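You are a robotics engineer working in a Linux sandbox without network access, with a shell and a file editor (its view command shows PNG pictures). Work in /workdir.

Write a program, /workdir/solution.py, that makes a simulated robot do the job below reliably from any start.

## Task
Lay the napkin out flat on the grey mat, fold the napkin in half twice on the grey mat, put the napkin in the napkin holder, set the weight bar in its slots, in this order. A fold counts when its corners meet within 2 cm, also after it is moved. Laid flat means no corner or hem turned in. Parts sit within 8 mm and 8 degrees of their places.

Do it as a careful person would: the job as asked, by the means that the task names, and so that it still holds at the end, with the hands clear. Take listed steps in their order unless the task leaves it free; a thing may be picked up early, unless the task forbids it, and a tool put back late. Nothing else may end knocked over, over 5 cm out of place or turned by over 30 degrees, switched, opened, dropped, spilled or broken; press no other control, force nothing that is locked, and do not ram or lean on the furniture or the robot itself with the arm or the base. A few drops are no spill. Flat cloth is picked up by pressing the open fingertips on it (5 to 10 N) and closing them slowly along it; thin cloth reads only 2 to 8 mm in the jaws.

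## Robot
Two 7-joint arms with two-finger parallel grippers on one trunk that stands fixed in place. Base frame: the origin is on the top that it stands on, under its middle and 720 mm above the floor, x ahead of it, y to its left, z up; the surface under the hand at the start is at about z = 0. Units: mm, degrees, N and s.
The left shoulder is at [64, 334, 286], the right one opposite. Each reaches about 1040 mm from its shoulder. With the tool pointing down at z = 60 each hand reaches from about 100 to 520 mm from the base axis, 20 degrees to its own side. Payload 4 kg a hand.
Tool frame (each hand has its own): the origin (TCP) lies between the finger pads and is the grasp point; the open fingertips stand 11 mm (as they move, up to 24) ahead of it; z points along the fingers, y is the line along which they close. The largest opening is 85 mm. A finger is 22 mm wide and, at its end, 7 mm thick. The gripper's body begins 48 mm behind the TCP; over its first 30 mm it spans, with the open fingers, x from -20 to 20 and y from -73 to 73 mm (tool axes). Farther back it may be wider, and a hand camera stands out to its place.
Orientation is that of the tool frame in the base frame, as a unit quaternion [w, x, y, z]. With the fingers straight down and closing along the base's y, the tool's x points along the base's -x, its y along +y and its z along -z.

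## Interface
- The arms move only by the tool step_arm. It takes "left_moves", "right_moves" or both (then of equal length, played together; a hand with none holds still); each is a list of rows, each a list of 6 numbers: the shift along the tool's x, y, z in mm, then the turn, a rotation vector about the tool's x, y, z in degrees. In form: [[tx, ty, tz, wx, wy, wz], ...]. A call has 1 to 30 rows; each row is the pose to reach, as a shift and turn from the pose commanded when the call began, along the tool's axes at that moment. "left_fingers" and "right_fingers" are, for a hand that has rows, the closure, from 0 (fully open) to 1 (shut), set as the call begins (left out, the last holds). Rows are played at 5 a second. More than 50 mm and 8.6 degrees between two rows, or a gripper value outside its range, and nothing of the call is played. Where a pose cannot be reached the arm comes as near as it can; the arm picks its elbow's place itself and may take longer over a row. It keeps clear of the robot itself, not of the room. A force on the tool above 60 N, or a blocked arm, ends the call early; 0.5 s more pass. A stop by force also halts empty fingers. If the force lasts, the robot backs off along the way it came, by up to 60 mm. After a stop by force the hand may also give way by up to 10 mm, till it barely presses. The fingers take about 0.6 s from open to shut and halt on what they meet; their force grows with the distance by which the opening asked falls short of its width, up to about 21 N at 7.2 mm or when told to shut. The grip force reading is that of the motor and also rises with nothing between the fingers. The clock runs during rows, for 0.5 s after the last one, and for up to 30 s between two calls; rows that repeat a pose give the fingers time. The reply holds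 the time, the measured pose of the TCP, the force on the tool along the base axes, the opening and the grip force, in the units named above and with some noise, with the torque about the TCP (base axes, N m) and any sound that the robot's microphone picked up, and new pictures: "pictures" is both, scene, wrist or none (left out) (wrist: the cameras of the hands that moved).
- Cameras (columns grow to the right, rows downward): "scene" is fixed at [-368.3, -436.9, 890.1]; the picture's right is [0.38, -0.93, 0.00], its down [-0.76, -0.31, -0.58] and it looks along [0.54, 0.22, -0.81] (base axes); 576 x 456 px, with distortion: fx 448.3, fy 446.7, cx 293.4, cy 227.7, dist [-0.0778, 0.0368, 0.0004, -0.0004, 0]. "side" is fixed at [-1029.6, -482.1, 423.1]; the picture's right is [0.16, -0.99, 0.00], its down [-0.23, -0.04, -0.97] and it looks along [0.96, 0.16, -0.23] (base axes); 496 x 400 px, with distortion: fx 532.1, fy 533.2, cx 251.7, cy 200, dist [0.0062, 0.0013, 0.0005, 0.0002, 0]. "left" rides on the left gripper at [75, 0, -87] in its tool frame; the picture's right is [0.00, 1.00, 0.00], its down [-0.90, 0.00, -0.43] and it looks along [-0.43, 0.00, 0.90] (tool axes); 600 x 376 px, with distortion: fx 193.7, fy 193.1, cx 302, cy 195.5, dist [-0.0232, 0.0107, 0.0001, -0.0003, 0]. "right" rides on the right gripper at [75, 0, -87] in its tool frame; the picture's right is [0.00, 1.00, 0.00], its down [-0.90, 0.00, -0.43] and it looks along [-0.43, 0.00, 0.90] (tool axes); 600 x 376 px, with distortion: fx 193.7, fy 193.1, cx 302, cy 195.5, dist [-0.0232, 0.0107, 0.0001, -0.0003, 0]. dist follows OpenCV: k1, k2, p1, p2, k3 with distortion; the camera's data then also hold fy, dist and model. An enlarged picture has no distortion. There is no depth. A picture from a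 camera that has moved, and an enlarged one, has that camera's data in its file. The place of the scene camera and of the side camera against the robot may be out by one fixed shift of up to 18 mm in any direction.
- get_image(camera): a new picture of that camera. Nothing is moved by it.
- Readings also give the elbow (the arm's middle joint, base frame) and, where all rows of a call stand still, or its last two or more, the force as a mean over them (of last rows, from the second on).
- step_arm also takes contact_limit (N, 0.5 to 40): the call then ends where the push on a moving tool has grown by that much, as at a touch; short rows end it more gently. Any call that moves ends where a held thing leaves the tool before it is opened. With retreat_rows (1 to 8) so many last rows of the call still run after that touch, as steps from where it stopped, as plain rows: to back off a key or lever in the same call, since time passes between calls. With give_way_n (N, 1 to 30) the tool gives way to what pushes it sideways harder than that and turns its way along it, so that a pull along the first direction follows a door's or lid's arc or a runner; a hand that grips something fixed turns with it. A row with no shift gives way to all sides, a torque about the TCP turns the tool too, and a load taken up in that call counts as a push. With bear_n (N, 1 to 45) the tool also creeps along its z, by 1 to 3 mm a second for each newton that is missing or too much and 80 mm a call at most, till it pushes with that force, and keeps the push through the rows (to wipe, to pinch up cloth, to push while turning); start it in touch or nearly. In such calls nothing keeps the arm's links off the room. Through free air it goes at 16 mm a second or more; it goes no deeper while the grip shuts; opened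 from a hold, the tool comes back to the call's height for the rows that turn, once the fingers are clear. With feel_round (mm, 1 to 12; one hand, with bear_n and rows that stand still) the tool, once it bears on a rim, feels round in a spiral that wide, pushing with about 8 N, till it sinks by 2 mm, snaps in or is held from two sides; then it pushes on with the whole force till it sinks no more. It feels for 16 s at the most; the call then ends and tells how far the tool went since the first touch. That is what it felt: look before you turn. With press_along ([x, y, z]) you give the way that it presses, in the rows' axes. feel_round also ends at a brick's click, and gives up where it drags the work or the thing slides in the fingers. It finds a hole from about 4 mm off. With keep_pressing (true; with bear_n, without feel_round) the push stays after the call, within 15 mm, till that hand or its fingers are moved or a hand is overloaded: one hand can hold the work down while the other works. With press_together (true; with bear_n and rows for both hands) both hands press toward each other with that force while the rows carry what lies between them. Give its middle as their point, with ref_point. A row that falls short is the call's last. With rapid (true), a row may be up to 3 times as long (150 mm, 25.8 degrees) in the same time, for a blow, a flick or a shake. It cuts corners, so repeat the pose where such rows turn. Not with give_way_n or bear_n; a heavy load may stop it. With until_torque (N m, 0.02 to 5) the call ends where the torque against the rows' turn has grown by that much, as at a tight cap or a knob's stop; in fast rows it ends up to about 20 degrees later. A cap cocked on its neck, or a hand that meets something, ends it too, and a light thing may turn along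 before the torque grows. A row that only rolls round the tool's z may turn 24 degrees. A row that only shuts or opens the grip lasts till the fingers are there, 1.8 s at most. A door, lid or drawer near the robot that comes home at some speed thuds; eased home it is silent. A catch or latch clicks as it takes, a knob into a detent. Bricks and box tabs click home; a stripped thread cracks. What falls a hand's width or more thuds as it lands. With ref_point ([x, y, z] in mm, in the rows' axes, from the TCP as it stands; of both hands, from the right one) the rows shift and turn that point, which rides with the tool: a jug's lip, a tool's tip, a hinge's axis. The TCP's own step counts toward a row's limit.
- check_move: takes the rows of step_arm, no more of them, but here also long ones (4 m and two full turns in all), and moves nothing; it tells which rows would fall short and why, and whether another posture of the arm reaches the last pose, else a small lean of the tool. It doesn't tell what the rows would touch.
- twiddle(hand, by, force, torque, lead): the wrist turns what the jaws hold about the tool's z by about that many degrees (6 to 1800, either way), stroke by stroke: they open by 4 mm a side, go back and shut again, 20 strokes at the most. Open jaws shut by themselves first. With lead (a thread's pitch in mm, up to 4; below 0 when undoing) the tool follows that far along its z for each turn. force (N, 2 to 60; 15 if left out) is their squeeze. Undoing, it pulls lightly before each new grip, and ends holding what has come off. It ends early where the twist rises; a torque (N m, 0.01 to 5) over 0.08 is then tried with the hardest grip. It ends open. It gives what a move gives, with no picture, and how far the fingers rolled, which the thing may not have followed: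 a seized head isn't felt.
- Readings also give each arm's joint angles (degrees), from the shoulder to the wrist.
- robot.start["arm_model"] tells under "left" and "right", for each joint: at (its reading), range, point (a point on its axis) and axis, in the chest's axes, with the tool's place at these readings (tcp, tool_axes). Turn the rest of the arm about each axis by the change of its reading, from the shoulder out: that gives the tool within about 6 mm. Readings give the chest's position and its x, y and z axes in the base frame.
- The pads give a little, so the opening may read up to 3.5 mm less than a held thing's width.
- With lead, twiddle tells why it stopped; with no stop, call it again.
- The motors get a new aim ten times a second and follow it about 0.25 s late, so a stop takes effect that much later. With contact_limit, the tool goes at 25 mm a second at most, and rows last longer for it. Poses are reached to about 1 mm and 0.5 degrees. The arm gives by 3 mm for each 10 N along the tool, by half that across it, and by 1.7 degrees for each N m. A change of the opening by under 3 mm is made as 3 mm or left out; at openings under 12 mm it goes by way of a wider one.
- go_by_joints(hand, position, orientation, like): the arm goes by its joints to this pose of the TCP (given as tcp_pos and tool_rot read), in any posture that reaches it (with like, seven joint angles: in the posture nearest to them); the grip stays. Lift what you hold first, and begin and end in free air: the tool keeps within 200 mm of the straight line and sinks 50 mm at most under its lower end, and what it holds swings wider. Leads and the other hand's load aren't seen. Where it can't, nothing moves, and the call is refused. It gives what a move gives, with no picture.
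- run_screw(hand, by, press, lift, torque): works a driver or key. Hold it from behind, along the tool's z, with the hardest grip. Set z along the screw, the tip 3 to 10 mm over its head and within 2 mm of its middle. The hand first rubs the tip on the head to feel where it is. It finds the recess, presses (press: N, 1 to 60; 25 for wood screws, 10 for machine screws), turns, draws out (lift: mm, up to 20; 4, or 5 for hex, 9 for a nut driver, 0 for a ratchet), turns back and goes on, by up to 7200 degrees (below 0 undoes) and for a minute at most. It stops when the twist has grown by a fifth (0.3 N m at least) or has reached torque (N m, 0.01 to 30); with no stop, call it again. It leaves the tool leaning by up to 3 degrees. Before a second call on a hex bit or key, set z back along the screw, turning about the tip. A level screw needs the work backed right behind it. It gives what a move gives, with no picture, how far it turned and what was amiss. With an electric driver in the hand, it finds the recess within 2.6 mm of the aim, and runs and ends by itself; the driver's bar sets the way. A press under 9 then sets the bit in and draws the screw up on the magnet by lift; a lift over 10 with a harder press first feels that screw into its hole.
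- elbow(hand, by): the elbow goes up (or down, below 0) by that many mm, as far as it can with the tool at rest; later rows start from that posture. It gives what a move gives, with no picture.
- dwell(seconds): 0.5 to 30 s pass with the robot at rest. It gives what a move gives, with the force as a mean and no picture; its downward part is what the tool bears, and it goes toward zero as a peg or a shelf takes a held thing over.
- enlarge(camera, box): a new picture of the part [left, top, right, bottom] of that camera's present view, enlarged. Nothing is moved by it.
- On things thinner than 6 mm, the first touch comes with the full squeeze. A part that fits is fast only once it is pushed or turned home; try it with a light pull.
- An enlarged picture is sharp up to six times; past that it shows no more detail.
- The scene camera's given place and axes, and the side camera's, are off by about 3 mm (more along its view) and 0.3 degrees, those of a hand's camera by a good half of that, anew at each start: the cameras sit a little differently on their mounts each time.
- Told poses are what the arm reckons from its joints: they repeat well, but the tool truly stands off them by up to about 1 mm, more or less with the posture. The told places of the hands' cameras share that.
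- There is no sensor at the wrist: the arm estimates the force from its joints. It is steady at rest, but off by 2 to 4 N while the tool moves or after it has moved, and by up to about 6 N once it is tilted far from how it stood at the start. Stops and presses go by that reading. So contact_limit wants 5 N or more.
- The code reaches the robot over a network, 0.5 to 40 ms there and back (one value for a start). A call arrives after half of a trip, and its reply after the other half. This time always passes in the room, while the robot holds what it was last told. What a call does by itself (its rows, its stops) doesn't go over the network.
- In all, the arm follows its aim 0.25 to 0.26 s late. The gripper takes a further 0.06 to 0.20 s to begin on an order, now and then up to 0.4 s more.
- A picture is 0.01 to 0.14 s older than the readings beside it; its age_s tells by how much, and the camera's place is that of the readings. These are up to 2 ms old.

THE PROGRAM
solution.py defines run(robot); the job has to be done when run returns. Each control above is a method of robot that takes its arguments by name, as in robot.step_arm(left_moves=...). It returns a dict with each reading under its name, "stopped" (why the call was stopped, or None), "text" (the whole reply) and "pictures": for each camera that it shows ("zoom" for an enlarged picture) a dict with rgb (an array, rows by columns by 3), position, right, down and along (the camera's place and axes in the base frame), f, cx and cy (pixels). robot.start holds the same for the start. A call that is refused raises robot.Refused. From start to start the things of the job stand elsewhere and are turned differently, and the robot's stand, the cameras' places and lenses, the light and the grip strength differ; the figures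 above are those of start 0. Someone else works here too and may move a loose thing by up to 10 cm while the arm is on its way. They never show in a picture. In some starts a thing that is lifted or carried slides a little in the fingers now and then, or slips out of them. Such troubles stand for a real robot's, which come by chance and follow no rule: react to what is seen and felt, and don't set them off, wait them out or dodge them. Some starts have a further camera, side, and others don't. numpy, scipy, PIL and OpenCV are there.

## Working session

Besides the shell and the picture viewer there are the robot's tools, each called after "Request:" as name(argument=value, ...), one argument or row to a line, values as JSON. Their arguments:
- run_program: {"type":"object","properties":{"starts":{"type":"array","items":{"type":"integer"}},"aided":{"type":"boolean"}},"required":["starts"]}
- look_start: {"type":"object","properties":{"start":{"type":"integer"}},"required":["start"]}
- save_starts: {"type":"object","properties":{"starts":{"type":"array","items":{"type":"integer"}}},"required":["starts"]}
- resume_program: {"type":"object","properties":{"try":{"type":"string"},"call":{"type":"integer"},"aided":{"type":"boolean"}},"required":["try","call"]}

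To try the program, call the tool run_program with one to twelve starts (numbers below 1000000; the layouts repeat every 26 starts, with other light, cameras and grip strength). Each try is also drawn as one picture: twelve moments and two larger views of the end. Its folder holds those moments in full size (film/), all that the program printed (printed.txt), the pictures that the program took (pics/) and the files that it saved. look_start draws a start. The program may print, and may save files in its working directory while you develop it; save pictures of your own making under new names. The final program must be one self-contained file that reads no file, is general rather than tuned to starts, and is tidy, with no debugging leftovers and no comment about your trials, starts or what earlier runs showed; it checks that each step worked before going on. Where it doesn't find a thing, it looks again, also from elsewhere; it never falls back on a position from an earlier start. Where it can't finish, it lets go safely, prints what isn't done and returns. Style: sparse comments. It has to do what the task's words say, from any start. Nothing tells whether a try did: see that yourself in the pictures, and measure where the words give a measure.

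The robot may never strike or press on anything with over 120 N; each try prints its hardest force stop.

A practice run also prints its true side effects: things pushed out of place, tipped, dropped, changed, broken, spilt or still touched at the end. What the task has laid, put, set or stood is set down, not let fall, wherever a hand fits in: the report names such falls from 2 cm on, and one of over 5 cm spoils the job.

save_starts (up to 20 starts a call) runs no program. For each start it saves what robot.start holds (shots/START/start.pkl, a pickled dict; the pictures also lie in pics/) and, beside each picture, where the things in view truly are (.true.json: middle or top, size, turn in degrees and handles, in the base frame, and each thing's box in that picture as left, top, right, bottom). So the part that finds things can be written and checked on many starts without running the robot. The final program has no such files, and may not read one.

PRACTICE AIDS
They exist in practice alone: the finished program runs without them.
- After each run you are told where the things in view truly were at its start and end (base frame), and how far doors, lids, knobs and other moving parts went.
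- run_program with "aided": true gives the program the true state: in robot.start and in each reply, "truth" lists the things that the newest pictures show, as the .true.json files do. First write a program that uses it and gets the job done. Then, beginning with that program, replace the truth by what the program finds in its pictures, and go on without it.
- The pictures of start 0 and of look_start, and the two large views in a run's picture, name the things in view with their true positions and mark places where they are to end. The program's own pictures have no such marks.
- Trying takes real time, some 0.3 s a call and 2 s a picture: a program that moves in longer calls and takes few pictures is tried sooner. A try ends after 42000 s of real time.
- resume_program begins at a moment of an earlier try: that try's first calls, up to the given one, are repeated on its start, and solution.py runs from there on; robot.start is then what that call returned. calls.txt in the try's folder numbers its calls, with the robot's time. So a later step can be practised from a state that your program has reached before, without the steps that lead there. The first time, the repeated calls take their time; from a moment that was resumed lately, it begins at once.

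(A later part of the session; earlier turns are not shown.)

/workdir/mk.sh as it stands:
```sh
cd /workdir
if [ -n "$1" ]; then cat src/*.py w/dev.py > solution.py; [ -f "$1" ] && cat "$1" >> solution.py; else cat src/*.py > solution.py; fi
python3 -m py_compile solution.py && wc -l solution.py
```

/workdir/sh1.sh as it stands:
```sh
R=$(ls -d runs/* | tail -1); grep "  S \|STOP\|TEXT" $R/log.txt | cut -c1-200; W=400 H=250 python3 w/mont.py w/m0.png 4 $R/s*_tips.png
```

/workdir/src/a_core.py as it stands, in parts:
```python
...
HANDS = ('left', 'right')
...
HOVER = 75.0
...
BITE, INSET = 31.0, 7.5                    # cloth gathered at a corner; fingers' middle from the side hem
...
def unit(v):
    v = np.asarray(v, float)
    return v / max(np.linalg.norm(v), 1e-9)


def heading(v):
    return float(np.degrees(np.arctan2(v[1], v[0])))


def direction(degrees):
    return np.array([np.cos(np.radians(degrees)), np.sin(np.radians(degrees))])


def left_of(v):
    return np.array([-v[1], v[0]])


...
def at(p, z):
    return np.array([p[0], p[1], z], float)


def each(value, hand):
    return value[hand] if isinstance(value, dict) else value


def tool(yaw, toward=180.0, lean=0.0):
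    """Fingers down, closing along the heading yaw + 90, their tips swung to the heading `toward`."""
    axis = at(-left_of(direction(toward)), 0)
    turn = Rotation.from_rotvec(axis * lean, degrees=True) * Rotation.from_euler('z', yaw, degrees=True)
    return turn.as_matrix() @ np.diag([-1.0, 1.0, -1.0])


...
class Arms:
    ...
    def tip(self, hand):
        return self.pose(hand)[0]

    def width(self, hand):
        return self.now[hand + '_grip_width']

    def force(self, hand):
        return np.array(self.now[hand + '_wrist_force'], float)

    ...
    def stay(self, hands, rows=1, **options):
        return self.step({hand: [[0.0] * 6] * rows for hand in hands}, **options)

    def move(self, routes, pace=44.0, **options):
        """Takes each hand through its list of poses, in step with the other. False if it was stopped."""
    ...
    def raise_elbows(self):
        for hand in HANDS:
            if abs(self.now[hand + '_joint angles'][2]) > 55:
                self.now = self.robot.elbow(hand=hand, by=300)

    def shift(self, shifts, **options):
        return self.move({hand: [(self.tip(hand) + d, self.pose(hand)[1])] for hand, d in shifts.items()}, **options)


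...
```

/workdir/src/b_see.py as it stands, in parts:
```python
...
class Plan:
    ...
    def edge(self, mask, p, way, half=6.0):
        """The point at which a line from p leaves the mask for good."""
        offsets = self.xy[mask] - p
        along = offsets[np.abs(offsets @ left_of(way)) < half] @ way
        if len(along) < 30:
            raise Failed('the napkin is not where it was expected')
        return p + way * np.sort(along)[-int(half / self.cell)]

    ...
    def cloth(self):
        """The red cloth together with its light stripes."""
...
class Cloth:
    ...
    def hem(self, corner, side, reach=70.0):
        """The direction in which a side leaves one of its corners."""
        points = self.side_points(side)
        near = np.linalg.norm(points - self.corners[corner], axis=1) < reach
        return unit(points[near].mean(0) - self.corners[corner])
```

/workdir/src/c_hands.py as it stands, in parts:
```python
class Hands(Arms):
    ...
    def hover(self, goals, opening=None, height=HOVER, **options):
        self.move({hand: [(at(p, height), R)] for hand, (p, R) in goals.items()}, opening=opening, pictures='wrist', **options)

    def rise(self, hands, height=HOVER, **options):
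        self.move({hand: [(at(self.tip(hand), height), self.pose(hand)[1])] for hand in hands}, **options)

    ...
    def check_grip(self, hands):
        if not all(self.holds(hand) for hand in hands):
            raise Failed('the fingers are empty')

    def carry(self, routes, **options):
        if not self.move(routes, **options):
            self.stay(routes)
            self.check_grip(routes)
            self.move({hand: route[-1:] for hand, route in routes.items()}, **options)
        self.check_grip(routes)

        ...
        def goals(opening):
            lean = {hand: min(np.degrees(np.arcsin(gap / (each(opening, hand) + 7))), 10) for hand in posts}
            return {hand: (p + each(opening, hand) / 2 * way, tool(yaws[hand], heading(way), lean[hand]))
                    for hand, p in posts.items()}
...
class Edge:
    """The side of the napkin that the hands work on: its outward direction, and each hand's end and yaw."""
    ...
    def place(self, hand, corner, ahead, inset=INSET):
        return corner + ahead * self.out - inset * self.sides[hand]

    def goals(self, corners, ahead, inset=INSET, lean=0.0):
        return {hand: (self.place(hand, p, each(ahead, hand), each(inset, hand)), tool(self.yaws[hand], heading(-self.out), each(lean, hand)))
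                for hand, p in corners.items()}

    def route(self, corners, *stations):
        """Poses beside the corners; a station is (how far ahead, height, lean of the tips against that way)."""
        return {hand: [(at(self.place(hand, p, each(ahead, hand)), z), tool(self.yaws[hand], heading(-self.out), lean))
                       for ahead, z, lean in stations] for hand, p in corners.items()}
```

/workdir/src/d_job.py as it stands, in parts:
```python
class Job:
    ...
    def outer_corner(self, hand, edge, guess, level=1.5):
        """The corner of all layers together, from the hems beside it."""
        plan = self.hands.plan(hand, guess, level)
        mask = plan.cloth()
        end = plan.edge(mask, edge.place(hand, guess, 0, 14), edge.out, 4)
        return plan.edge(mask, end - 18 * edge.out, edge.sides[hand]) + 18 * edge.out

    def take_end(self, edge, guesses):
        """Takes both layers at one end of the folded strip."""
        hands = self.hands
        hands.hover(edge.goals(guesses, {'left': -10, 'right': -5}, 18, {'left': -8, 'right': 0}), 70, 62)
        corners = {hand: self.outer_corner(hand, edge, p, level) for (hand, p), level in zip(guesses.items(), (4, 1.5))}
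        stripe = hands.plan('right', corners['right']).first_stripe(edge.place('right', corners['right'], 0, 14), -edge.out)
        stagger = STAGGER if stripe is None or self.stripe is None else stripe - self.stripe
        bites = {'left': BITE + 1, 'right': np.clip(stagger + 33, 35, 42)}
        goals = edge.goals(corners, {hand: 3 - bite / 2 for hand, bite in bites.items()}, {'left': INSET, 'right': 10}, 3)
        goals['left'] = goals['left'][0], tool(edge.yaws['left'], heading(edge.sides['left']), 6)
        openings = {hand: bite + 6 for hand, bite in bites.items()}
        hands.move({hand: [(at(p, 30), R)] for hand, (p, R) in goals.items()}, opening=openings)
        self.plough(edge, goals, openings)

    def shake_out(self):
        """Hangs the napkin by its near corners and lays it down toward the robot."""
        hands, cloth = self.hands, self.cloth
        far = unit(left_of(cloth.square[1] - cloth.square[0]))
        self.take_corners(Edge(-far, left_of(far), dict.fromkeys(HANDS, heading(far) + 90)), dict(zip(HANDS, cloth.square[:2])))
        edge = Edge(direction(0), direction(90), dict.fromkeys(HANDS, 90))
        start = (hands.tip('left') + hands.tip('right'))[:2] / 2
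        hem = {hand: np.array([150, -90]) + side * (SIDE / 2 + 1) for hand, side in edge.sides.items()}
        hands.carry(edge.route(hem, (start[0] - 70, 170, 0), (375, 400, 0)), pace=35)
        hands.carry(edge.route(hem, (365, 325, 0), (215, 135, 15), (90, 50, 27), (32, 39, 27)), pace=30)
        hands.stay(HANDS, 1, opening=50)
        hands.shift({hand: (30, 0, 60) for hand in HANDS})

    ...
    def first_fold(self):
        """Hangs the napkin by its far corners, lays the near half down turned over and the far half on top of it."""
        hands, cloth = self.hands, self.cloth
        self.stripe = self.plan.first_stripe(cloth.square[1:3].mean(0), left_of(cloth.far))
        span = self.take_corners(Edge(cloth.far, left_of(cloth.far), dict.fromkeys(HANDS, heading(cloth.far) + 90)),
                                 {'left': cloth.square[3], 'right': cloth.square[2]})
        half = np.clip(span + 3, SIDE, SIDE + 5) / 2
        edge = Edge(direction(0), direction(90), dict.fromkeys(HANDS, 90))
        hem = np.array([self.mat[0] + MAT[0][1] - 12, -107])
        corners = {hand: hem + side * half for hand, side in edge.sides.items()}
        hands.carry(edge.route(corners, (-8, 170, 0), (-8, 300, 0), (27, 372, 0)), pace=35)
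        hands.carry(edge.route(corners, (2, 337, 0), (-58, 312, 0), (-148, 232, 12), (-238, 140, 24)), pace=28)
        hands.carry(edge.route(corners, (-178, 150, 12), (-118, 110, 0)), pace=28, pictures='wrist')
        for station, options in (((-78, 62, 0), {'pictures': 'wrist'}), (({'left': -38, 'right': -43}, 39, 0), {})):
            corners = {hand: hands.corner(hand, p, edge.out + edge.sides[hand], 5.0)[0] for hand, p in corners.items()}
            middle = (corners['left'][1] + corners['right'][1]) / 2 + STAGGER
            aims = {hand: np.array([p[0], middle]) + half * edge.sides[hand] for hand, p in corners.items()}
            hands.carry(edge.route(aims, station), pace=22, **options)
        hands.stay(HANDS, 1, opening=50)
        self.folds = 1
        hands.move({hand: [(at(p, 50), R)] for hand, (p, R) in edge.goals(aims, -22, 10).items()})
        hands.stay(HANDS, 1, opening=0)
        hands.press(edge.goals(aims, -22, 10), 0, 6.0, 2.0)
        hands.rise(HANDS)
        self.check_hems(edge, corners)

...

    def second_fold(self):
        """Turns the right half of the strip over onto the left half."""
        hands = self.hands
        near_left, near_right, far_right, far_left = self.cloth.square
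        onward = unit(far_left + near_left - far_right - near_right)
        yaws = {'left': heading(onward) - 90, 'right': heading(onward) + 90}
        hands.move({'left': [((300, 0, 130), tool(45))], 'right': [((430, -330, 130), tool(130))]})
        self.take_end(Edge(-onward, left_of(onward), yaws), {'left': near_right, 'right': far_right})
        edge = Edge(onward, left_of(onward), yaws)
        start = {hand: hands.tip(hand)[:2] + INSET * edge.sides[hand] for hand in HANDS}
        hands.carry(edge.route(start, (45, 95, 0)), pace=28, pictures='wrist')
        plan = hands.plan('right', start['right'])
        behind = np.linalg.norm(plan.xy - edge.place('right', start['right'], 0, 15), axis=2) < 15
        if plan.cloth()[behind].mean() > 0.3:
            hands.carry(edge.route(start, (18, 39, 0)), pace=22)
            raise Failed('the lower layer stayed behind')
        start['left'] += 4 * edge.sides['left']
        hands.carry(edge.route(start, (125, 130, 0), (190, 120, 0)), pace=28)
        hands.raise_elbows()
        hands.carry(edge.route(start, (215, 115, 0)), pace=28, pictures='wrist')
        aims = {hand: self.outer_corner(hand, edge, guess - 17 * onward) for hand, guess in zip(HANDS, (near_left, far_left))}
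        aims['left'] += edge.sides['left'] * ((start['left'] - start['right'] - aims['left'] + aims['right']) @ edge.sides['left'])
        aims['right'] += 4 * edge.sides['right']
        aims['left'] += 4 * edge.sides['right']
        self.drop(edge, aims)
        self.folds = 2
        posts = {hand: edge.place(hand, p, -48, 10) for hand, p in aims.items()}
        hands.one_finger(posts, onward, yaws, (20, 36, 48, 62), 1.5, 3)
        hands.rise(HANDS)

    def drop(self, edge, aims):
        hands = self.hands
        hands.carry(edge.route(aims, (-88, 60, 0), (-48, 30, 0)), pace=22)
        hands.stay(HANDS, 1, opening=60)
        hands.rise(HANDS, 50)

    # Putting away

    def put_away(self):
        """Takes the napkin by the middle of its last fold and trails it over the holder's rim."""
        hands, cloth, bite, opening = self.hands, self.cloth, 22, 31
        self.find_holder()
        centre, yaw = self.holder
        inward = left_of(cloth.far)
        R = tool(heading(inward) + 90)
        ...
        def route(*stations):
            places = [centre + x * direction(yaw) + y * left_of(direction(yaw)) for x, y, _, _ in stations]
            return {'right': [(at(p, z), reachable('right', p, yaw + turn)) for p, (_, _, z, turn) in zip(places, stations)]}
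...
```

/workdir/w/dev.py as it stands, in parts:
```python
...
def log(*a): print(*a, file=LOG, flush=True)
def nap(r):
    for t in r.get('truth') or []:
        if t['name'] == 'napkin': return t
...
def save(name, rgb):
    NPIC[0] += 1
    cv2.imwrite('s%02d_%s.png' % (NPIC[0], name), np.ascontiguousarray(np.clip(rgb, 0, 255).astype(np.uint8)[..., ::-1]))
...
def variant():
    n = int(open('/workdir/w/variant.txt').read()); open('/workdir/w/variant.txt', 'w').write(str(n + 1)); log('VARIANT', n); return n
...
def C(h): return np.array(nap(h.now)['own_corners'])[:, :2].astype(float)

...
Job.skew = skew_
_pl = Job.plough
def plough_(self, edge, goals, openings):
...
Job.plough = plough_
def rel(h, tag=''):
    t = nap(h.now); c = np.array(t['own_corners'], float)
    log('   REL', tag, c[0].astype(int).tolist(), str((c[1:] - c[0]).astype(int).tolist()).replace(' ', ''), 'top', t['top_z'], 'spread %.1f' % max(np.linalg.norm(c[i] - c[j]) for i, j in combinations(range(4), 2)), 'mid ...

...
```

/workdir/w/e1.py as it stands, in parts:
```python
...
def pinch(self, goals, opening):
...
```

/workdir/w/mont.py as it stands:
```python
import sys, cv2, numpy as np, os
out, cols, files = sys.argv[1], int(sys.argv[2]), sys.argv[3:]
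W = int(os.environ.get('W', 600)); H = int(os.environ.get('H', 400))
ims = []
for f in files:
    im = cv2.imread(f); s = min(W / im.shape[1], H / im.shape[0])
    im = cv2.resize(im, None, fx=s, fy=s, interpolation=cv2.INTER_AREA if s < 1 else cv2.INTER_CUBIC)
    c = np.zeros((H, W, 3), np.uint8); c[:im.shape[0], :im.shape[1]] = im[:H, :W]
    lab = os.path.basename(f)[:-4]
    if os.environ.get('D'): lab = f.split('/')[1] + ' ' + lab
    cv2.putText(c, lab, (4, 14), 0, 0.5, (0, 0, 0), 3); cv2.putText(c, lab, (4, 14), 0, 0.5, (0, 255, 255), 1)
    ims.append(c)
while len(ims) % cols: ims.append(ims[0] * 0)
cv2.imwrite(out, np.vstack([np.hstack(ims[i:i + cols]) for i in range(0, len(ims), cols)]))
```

View /workdir/w/m0.png

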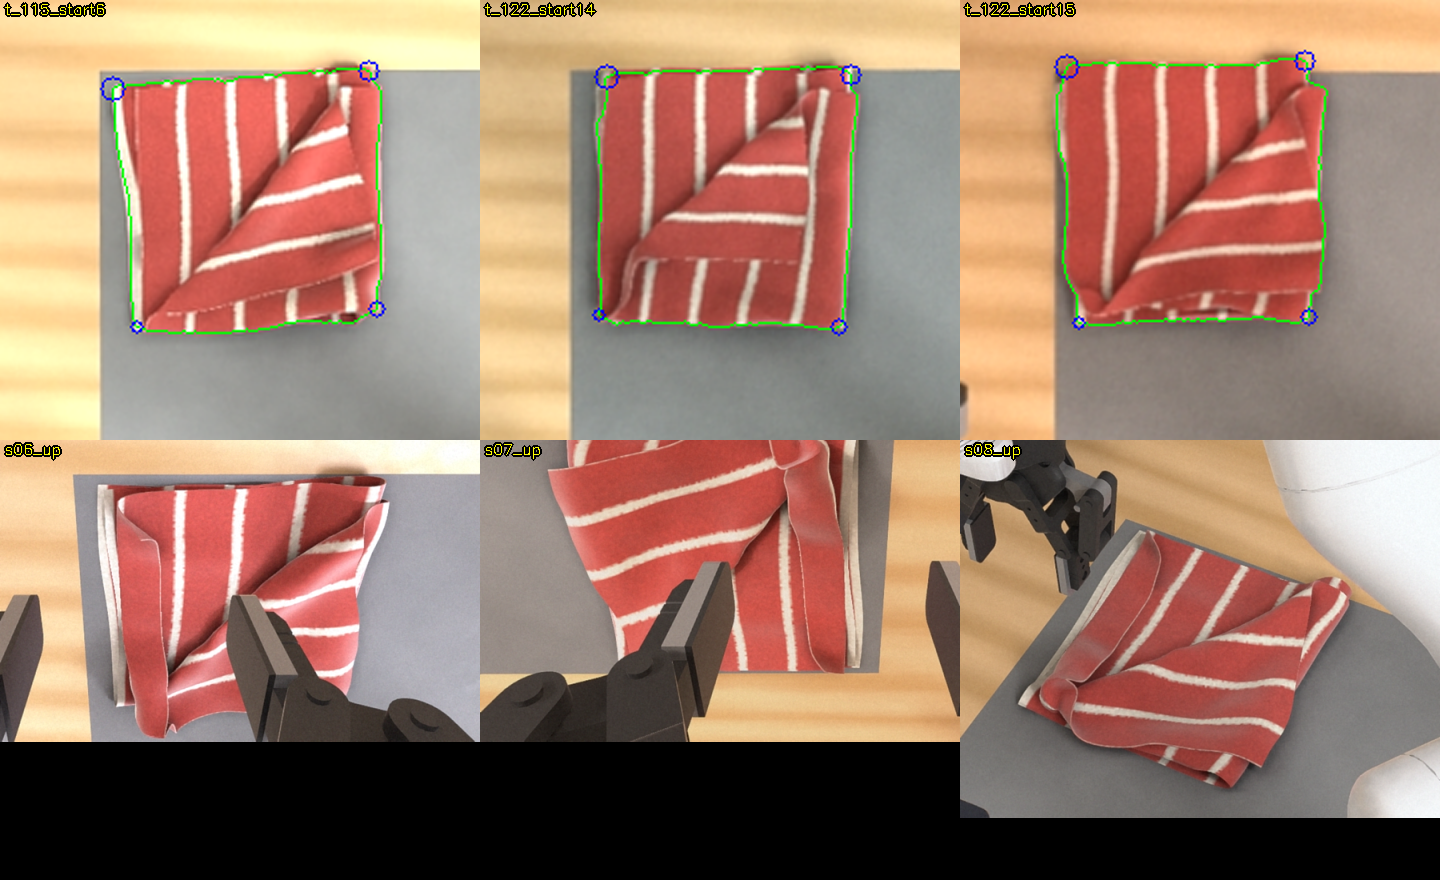

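```bash
cd /workdir && cat > w/e5.py <<'E'
def run(robot):
    job = Job(robot); h = job.hands
    h.stay(['left'], pictures='wrist')
    c = C(h); W = 64; lean = 55
    hx, hy = max(c[1][0], c[2][0]), min(c[1][1], c[2][1])
    R = tool(180, 90, lean); up = R[:, 1] * np.sign(R[2, 1])
    def pose(x, y, z, w=W):
        return np.array([hx + x, hy + y, z + 7 * up[2]]) + up * w / 2, R
    def show(tag, left=False):
        h.stay(HANDS if left else ['right'], pictures='wrist'); cc = np.array(nap(h.now)['own_corners'], float) - [hx, hy, 0]
        f = h.tip('right') - up * h.width('right') / 2 - [hx, hy, 0]
        log('  S', tag, 'face', f.round().tolist(), 'c1', cc[1].round().tolist(), 'c2', cc[2].round().tolist(), 'top', nap(h.now)['top_z'], 'w', h.width('left'), h.width('right'), h.force('left').round(), h.force('right').round())
        save('tips', robot.enlarge(camera='right', box=[152, 120, 452, 308])['pictures']['zoom']['rgb'])
        if left: save('tips', h.now['pictures']['left']['rgb'][20:270, 100:500])
    h.rise(HANDS, 120)
    h.move({'right': [((420, -380, 150), tool(135)), pose(-110, -70, 30)], 'left': [((330, -100, 120), tool(90))]}, opening={'left': 31, 'right': W})
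    guess = np.array([hx - 186, hy + 50])
    h.hover({'left': (guess + [6, 20], tool(90))}, 70)
    plan = h.plan('left', guess, 8.0)
    e = plan.edge(plan.cloth(), guess + [15, 0], direction(180))
    g = e + [22 - 15.5, 0]
    h.move({'left': [(at(g, 35), tool(90))]}, opening=31)
    h.pinch({'left': (g, tool(90, 0, 3))}, 31); show('pinched', True)
    h.carry({'left': [(at(g, 30), tool(90)), (at(g + [3, 0], 50), tool(90, 270, 18))]}, pace=15)
    kx = g[0] - hx
    h.move({'right': [pose(kx + 30, -25, 3)]}, pace=20); show('before', True)
    h.move({'right': [pose(kx + 30, 20, 3)]}, pace=12); show('in', True)
    h.move({'right': [pose(kx + 75, 20, 2, 40)], 'left': [(at(g, 25), tool(90, 270, 10))]}, pace=12, opening={'left': 0, 'right': 40}); show('on')
    h.move({'right': [pose(-20, 20, 2, 40)]}, pace=12); show('end')
E
sh mk.sh w/e5.py
```

```text
1055 solution.py
```

Request:
resume_program(
  try="122_start23",
  call=65,
  aided=true,
)

```text
start 23: the program ran to its end; ended at 152 s after 23 calls; force stops 0; side effects: nh napkin is still touched; picture: runs/130_start23/film.png
truly, at the start (base frame, mm): napkin middle [185.0, -159.0, 10.0], its own corners [[74.0, 9.0, 1.0], [41.0, -262.0, 1.0], [164.0, -279.0, 13.0], [278.0, -26.0, 2.0]], 54% lying open; grey mat top [182.0, -180.0, 0.0], turned -90.0 degrees; napkin holder top [100.0, -580.0, 4.0], turned -90.0 degrees; weight bar middle [272.0, -549.0, 17.0], turned -89.0 degrees
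truly, at the end (base frame, mm): napkin middle [310.0, -120.0, 4.0], its own corners [[404.0, 66.0, 1.0], [409.0, -293.0, 21.0], [374.0, -303.0, 24.0], [401.0, 64.0, 2.0]], 49% lying open; grey mat top [182.0, -180.0, 0.0], turned -90.0 degrees; napkin holder top [100.0, -580.0, 4.0], turned -90.0 degrees; weight bar middle [272.0, -549.0, 17.0], turned -89.0 degrees; fittings case leaflet middle [404.0, -480.0, -172.0], turned -90.0 degrees; display turntable leaflet middle [604.0, -180.0, -172.0], turned -90.0 degrees; napkin holder middle [100.0, -580.0, 21.0], turned -90.0 degrees
```

```bash
cd /workdir && sh sh1.sh
```

```text
  S pinched face [-110.0, -71.0, 36.0] c1 [-12.0, -4.0, 7.0] c2 [-30.0, -6.0, 1.0] top 27.0 w 1.6 64.0 [-1.  1.  7.] [ 0.  4. -3.]
  S before face [-148.0, -25.0, 10.0] c1 [-8.0, -8.0, 7.0] c2 [-36.0, -12.0, 1.0] top 76.0 w 1.6 64.0 [ 1. -0. -2.] [ 2.  2. -4.]
  S in face [-147.0, 20.0, 8.0] c1 [-8.0, -8.0, 7.0] c2 [-38.0, -13.0, 1.0] top 76.0 w 1.6 64.0 [ 1. -0. -2.] [ 0.  2. -4.]
  S on face [-101.0, 20.0, 9.0] c1 [-6.0, -6.0, 7.0] c2 [-34.0, -11.0, 2.0] top 55.0 w 1.6 40.0 [ 1. -1. -0.] [-1.  3. -3.]
  S end face [-20.0, 20.0, 7.0] c1 [0.0, 5.0, 21.0] c2 [-35.0, -5.0, 24.0] top 55.0 w 1.6 40.0 [ 1. -1. -0.] [-1.  3. -5.]
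```

View /workdir/w/m0.png

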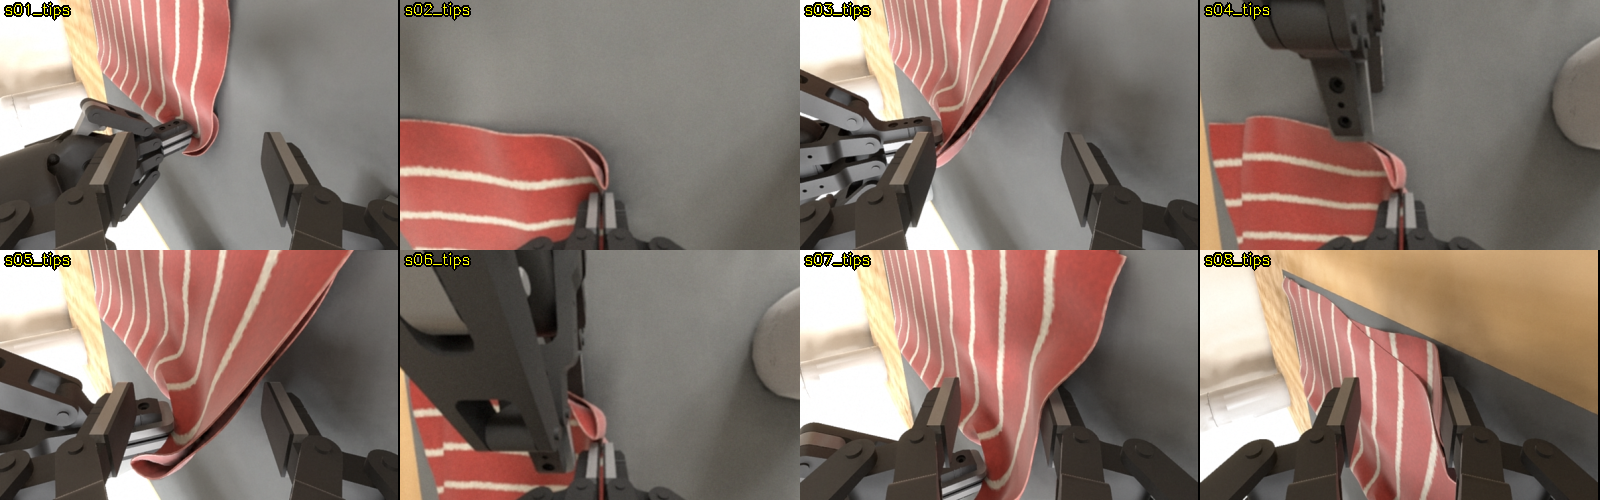

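```bash
cd /workdir
python3 - <<'E'
s=open('w/e5.py').read()
i=s.index("    guess = np.array")
s=s[:i].replace("W = 64","W = 42")+'''    guess = np.array([hx - 186, hy + 70])
    h.hover({'left': (guess + [6, 20], tool(90))}, 70)
    plan = h.plan('left', guess, 7.0)
    e = plan.edge(plan.cloth(), guess + [15, 0], direction(180))
    RL = Rotation.from_euler('y', -6, degrees=True).as_matrix() @ tool(90, 270, 15); ul = RL[:, 1] * np.sign(RL[0, 1])
    def left(d, z): return at(e + [d, 0], z + 3.5) + 24 * ul, RL
    kx = e[0] - hx
    h.move({'left': [left(-7, 35), left(-7, 0.5)], 'right': [pose(kx + 14, -40, 3)]}, opening={'left': 48, 'right': W}, pace=20); show('down')
    for d, z in ((4, 0.5), (10, 7), (15, 14), (19, 21)):
        h.move({'left': [left(d, z)]}, pace=4); show((d, z))
    h.move({'right': [pose(kx + 20, -15, 1), pose(kx + 20, 18, 1)]}, pace=10); show('in', True)
'''
open('w/e6.py','w').write(s)
E
sh mk.sh w/e6.py
```

```text
1053 solution.py
```

Request:
resume_program(
  try="122_start23",
  call=65,
  aided=true,
)

```text
start 23: the program ran to its end; ended at 150 s after 22 calls; force stops 0; side effects: nh napkin is still touched; picture: runs/131_start23/film.png
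truly, at the start (base frame, mm): napkin middle [185.0, -159.0, 10.0], its own corners [[74.0, 9.0, 1.0], [41.0, -262.0, 1.0], [164.0, -279.0, 13.0], [278.0, -26.0, 2.0]], 54% lying open; grey mat top [182.0, -180.0, 0.0], turned -90.0 degrees; napkin holder top [100.0, -580.0, 4.0], turned -90.0 degrees; weight bar middle [272.0, -549.0, 17.0], turned -89.0 degrees
truly, at the end (base frame, mm): napkin middle [319.0, -110.0, 2.0], its own corners [[407.0, 78.0, 1.0], [409.0, -298.0, 1.0], [406.0, -292.0, 2.0], [404.0, 81.0, 1.0]], 50% lying open; grey mat top [182.0, -180.0, 0.0], turned -90.0 degrees; napkin holder top [100.0, -580.0, 4.0], turned -90.0 degrees; weight bar middle [272.0, -549.0, 17.0], turned -89.0 degrees; napkin holder middle [100.0, -580.0, 21.0], turned -90.0 degrees; fittings case leaflet middle [404.0, -480.0, -172.0], turned -90.0 degrees; display turntable leaflet middle [604.0, -180.0, -172.0], turned -90.0 degrees
```

```bash
cd /workdir && sh sh1.sh
```

```text
  S down face [-169.0, -40.0, 9.0] c1 [0.0, 0.0, 1.0] c2 [-3.0, 6.0, 2.0] top 17.0 w 48.0 41.5 [ 0.  0. -1.] [ 1.  3. -5.]
  S (4, 0.5) face [-169.0, -40.0, 9.0] c1 [0.0, 0.0, 1.0] c2 [-3.0, 6.0, 2.0] top 17.0 w 48.0 41.5 [-0. -0. -1.] [ 1.  3. -5.]
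  S (10, 7) face [-169.0, -40.0, 9.0] c1 [0.0, 0.0, 1.0] c2 [-3.0, 6.0, 2.0] top 18.0 w 48.0 41.5 [ 0. -0. -2.] [ 1.  2. -5.]
  S (15, 14) face [-169.0, -40.0, 9.0] c1 [0.0, 0.0, 1.0] c2 [-3.0, 6.0, 2.0] top 22.0 w 48.0 41.5 [ 1.  1. -2.] [ 1.  3. -5.]
  S (19, 21) face [-169.0, -40.0, 9.0] c1 [0.0, 0.0, 1.0] c2 [-3.0, 6.0, 2.0] top 17.0 w 48.0 41.5 [ 1.  1. -2.] [ 1.  2. -5.]
  S in face [-164.0, 18.0, 7.0] c1 [0.0, 0.0, 1.0] c2 [-3.0, 6.0, 2.0] top 17.0 w 48.0 42.0 [ 1.  1. -2.] [ 0.  2. -4.]
```

View /workdir/w/m0.png

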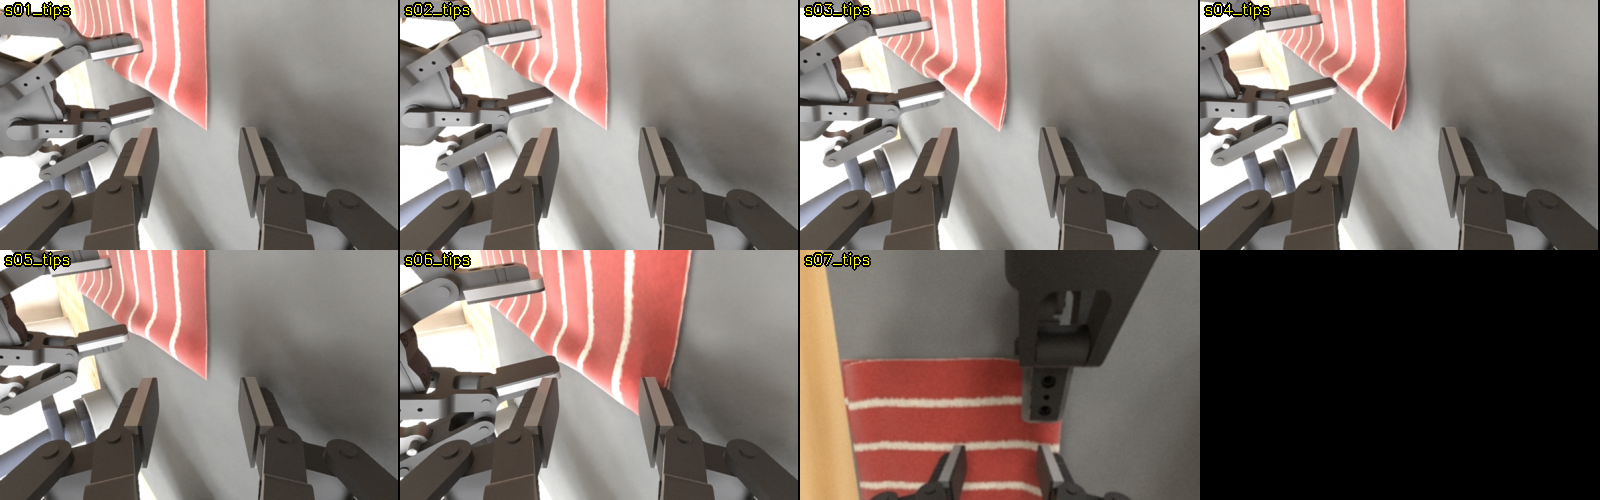

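```bash
cd /workdir
python3 - <<'E'
s=open('w/e5.py').read()
i=s.index("    h.rise(HANDS, 120)")
s=s[:i].replace("W = 64","W = 32")+'''    h.rise(HANDS, 120)
    h.move({'right': [((420, -380, 150), tool(135)), pose(-14, -60, 30)], 'left': [((400, 0, 150), tool(180))]}, opening={'left': 44, 'right': W})
    RL = Rotation.from_euler('y', 8, degrees=True).as_matrix() @ tool(270); ul = RL[:, 1] * np.sign(RL[0, 1])
    def left(d, z): return np.array([hx - d, hy + 60, z + 1.0]) - 22 * ul, RL
    h.move({'left': [left(-7, 60), left(-7, 1.5)], 'right': [pose(-14, -30, 1)]}, pace=25)
    for _ in range(3):
        h.stay(['left'], 2, bear_n=3.0)
        if h.force('left')[2] > 1.5: break
    fl = h.tip('left')[2] - left(0, 0)[0][2]; log('  S floor', fl)
    show('down')
    for d, z in ((7, fl), (12, 5), (17, 13)):
        h.move({'left': [left(d, z)]}, pace=4); show((d, z))
    h.move({'right': [pose(-19, -12, 0.7), pose(-19, 20, 0.7)]}, pace=10); show('in')
    h.move({'left': [left(-12, 14), left(-12, 60)]}, pace=10); show('free')
    h.move({'right': [pose(-19, 20, 1.5, 14)]}, opening=14)
    h.move({'right': [pose(-19, 20, 2.5, 0)]}, opening=0)
    h.shift({'right': (0, 5, 30)}, pace=15); show('lift')
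'''
open('w/e7.py','w').write(s)
E
sh mk.sh w/e7.py
```

```text
1057 solution.py
```

Request:
resume_program(
  try="122_start23",
  call=65,
  aided=true,
)

```text
start 23: the program ran to its end; ended at 158 s after 28 calls; force stops 0; side effects: none; picture: runs/132_start23/film.png
truly, at the start (base frame, mm): napkin middle [185.0, -159.0, 10.0], its own corners [[74.0, 9.0, 1.0], [41.0, -262.0, 1.0], [164.0, -279.0, 13.0], [278.0, -26.0, 2.0]], 54% lying open; grey mat top [182.0, -180.0, 0.0], turned -90.0 degrees; napkin holder top [100.0, -580.0, 4.0], turned -90.0 degrees; weight bar middle [272.0, -549.0, 17.0], turned -89.0 degrees
truly, at the end (base frame, mm): napkin middle [319.0, -109.0, 2.0], its own corners [[407.0, 78.0, 1.0], [410.0, -295.0, 1.0], [407.0, -289.0, 2.0], [404.0, 81.0, 1.0]], 50% lying open; grey mat top [182.0, -180.0, 0.0], turned -90.0 degrees; napkin holder top [100.0, -580.0, 4.0], turned -90.0 degrees; weight bar middle [272.0, -549.0, 17.0], turned -89.0 degrees; fittings case leaflet middle [404.0, -480.0, -172.0], turned -90.0 degrees; display turntable leaflet middle [604.0, -180.0, -172.0], turned -90.0 degrees; napkin holder middle [100.0, -580.0, 21.0], turned -90.0 degrees
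```

```bash
cd /workdir && sh sh1.sh
```

```text
  S floor -3.036006607395774
  S down face [-13.0, -31.0, 7.0] c1 [0.0, 0.0, 1.0] c2 [-3.0, 6.0, 2.0] top 17.0 w 44.4 31.6 [2. 0. 3.] [-1.  3. -3.]
  S (7, np.float64(-3.036006607395774)) face [-13.0, -31.0, 7.0] c1 [-1.0, 2.0, 1.0] c2 [-6.0, 6.0, 2.0] top 17.0 w 44.9 31.6 [3. 1. 3.] [-1.  3. -3.]
  S (12, 5) face [-13.0, -31.0, 7.0] c1 [0.0, 1.0, 1.0] c2 [-3.0, 6.0, 2.0] top 17.0 w 44.4 31.6 [ 2.  0. -1.] [-1.  3. -3.]
  S (17, 13) face [-13.0, -31.0, 7.0] c1 [0.0, 1.0, 1.0] c2 [-3.0, 6.0, 2.0] top 17.0 w 44.4 31.6 [ 2. -0.  0.] [-1.  3. -3.]
  S in face [-19.0, 20.0, 6.0] c1 [0.0, 8.0, 1.0] c2 [-4.0, 21.0, 2.0] top 17.0 w 44.4 31.6 [ 2. -0.  0.] [-1.  2. -4.]
  S free face [-20.0, 20.0, 6.0] c1 [0.0, 8.0, 1.0] c2 [-4.0, 21.0, 2.0] top 17.0 w 44.4 31.6 [ 0.  1. -0.] [-1.  2. -4.]
  S lift face [-20.0, 25.0, 38.0] c1 [1.0, 3.0, 1.0] c2 [-2.0, 9.0, 2.0] top 17.0 w 44.4 0.0 [ 0.  1. -0.] [-1.  3. -5.]
```

View /workdir/w/m0.png

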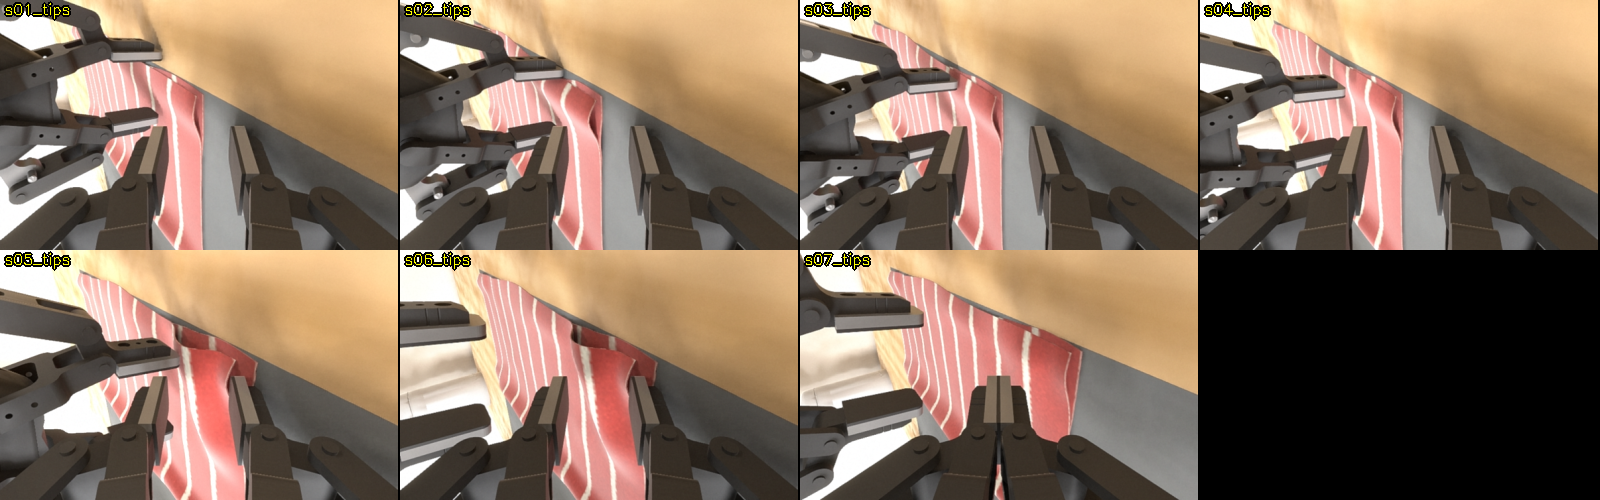

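```bash
cd /workdir
cp src/d_job.py w/d_job_122.py
python3 - <<'E'
s=open('src/d_job.py').read()
a=s.index("    def take_end(self"); b=s.index("    def shake_out")
s=s[:a]+'''    def pinch_fold(self, hand, guess, inward, yaw, level):
        """Takes a fold from above, one finger outside it."""
        hands, bite, opening = self.hands, 22, 31
        plan = hands.plan(hand, guess, level)
        grip = plan.edge(plan.cloth(), guess + 15 * inward, -inward) + (bite - opening / 2) * inward
        hands.move({hand: [(at(grip, 35), tool(yaw))]}, opening=opening)
        hands.pinch({hand: (grip, tool(yaw, heading(inward), 3))}, opening)
        return grip

    def take_open_corner(self, onward):
        """The left hand raises the fold, so that the right can get a finger under both layers and run along their hem."""
        hands, far, yaw = self.hands, -left_of(onward), heading(onward)
        _, crease, corner, _ = self.cloth.square
        R = tool(yaw + 90, yaw, 55)

        def ramp(p, z, opening):
            return at(p, z + 6) - opening / 2 * R[:, 1] * np.sign(-R[2, 1]), R
        hands.move({'left': [((330, -100, 120), tool(90))], 'right': [((420, -400, 150), tool(135))]}, opening=70)
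        hands.move({'left': [(at(crease + 70 * onward + 6 * far, HOVER), tool(yaw))],
                    'right': [ramp(crease + 75 * far - 70 * onward, 30, 64)]}, pictures='wrist', opening=64)
        grip = self.pinch_fold('left', crease + 50 * onward, far, yaw, 5.0)
        self.note('pinched')
        start = grip + 30 * far + ((crease - grip) @ onward + 18) * onward
        hands.carry({'left': [(at(grip, 30), tool(yaw)), (at(grip + 3 * far, 50), tool(yaw, yaw + 180, 18))]}, pace=15)
        hands.move({'right': [ramp(start - 45 * onward, 3, 64)]}, pace=25)
        self.note('raised')
        hands.move({'right': [ramp(start, 3, 64)]}, pace=15)
        end = grip + 152 * far + ((corner - grip) @ onward + 18) * onward
        gap = self.gap
        hands.move({'right': [ramp(start + 30 * far, 2, 44)], 'left': [(at(grip, 28), tool(yaw, yaw + 180, 10))]},
                   opening={'left': 0, 'right': 44}, pace=15)
        for opening in (24, gap):
            hands.move({'right': [ramp(start + 36 * far, 3, opening)]}, opening=opening)
        self.note('narrow')
        hands.move({'right': [ramp(end, 2, gap)], 'left': [(at(grip, 14), tool(yaw))]}, pace=12)
        self.note('traced')
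        hands.move({'right': [ramp(end, 3, 0)]}, opening=0)
        hands.carry({'left': [(at(grip - 8 * far, 8), tool(yaw))]})
        hands.stay(['left'], 1, opening=40)
        hands.rise(['left'])
        self.note('held')
        hands.check_grip(['right'])

    def note(self, tag):
        pass

'''+s[b:]
s=s.replace("{'left': -38, 'right': -43}","{'left': -37, 'right': -27}")
a=s.index("    def second_fold"); b=s.index("    # Putting away")
s=s[:a]+'''    def second_fold(self):
        """Turns the right half of the strip over onto the left half."""
        hands = self.hands
        near_left, near_right, far_right, far_left = self.cloth.square
        onward = unit(far_left + near_left - far_right - near_right)
        yaws = {'left': heading(onward) - 90, 'right': heading(onward) + 90}
        self.take_open_corner(onward)
        edge = Edge(-onward, left_of(onward), yaws)
        hands.hover(edge.goals({'left': near_right}, -10, 18, -8), 70, 62)
        crease = self.outer_corner('left', edge, near_right, 4)
        goal = edge.place('left', crease, 3 - BITE / 2, 3), tool(yaws['left'])
        hands.move({'left': [(at(goal[0], 30), goal[1])]}, opening=BITE + 6)
        hands.pinch({'left': goal}, BITE + 6)
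        self.note('crease')
        edge = Edge(onward, left_of(onward), yaws)
        start = {hand: hands.tip(hand)[:2] + INSET * edge.sides[hand] for hand in HANDS}
        start['left'] += onward * ((start['right'] - start['left']) @ onward)
        hands.carry(edge.route(start, (10, 45, {'left': 0, 'right': -45}), (45, 95, {'left': 0, 'right': -20}), (125, 130, 0), (190, 120, 0)), pace=28)
        hands.raise_elbows()
        hands.carry(edge.route(start, (215, 115, 0)), pace=28, pictures='wrist')
        self.note('over')
        aims = {hand: self.outer_corner(hand, edge, guess - 12 * onward) for hand, guess in zip(HANDS, (near_left, far_left))}
        aims['right'] += 4 * edge.sides['left']
        aims['left'] += edge.sides['left'] * ((start['left'] - start['right'] - aims['left'] + aims['right']) @ edge.sides['left'])
        hands.carry(edge.route(aims, ({'left': -76, 'right': -65}, {'left': 60, 'right': 45}, {'left': 0, 'right': 20}),
                               ({'left': -36, 'right': -15}, {'left': 30, 'right': 12}, {'left': 0, 'right': 30})), pace=22)
        self.note('placed')
        hands.stay(HANDS, 1, opening={'left': 60, 'right': 24})
        hands.shift({'left': (0, 0, 20), 'right': at(25 * onward, 25)}, pace=15)
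        hands.rise(HANDS)
        self.folds = 2
        self.note('released')

'''+s[b:]
open('src/d_job.py','w').write(s)
s=open('src/c_hands.py').read()
s=s.replace("""each(ahead, hand)), z), tool(self.yaws[hand], heading(-self.out), lean))""","""each(ahead, hand)), each(z, hand)), tool(self.yaws[hand], heading(-self.out), each(lean, hand)))""")
open('src/c_hands.py','w').write(s)
s=open('w/dev.py').read()
a=s.index("_pl = Job.plough"); b=s.index("def rel(h")
s=s[:a]+s[b:]+'''
def note(self, tag):
    h = self.hands; h.stay(['right'], pictures='wrist'); t = nap(h.now)
    if t:
        c = np.array(t['own_corners'], float); f = lambda v: str(np.round(v).astype(int).tolist()).replace(' ', '')
        log('  S %-8s' % tag, 'c1-tip', f(c[1] - h.tip('right')), 'c2-c1', f(c[2] - c[1]), 'c1-c0', f(c[1] - c[0]), 'c3-c0', f(c[3] - c[0]), 'c1-left', f(c[1] - h.tip('left')), 'w', h.width('left'), h.width('right'))
    save('tips', self.robot.enlarge(camera='right', box=[152, 120, 452, 308])['pictures']['zoom']['rgb'])
Job.note = note
'''
open('w/dev.py','w').write(s)
E
cat > w/e8.py <<'E'
def stop(self): self.done = True
Job.put_away = stop
Job.check_hems = lambda *a: None
_sf = Job.second_fold
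def sf(self):
    self.gap = (5, 14)[variant() % 2]; _sf(self)
Job.second_fold = sf
E
cat mk.sh; sh mk.sh w/e8.py
```

```text
cd /workdir
if [ -n "$1" ]; then cat src/*.py w/dev.py > solution.py; [ -f "$1" ] && cat "$1" >> solution.py; else cat src/*.py > solution.py; fi
python3 -m py_compile solution.py && wc -l solution.py
1058 solution.py
```

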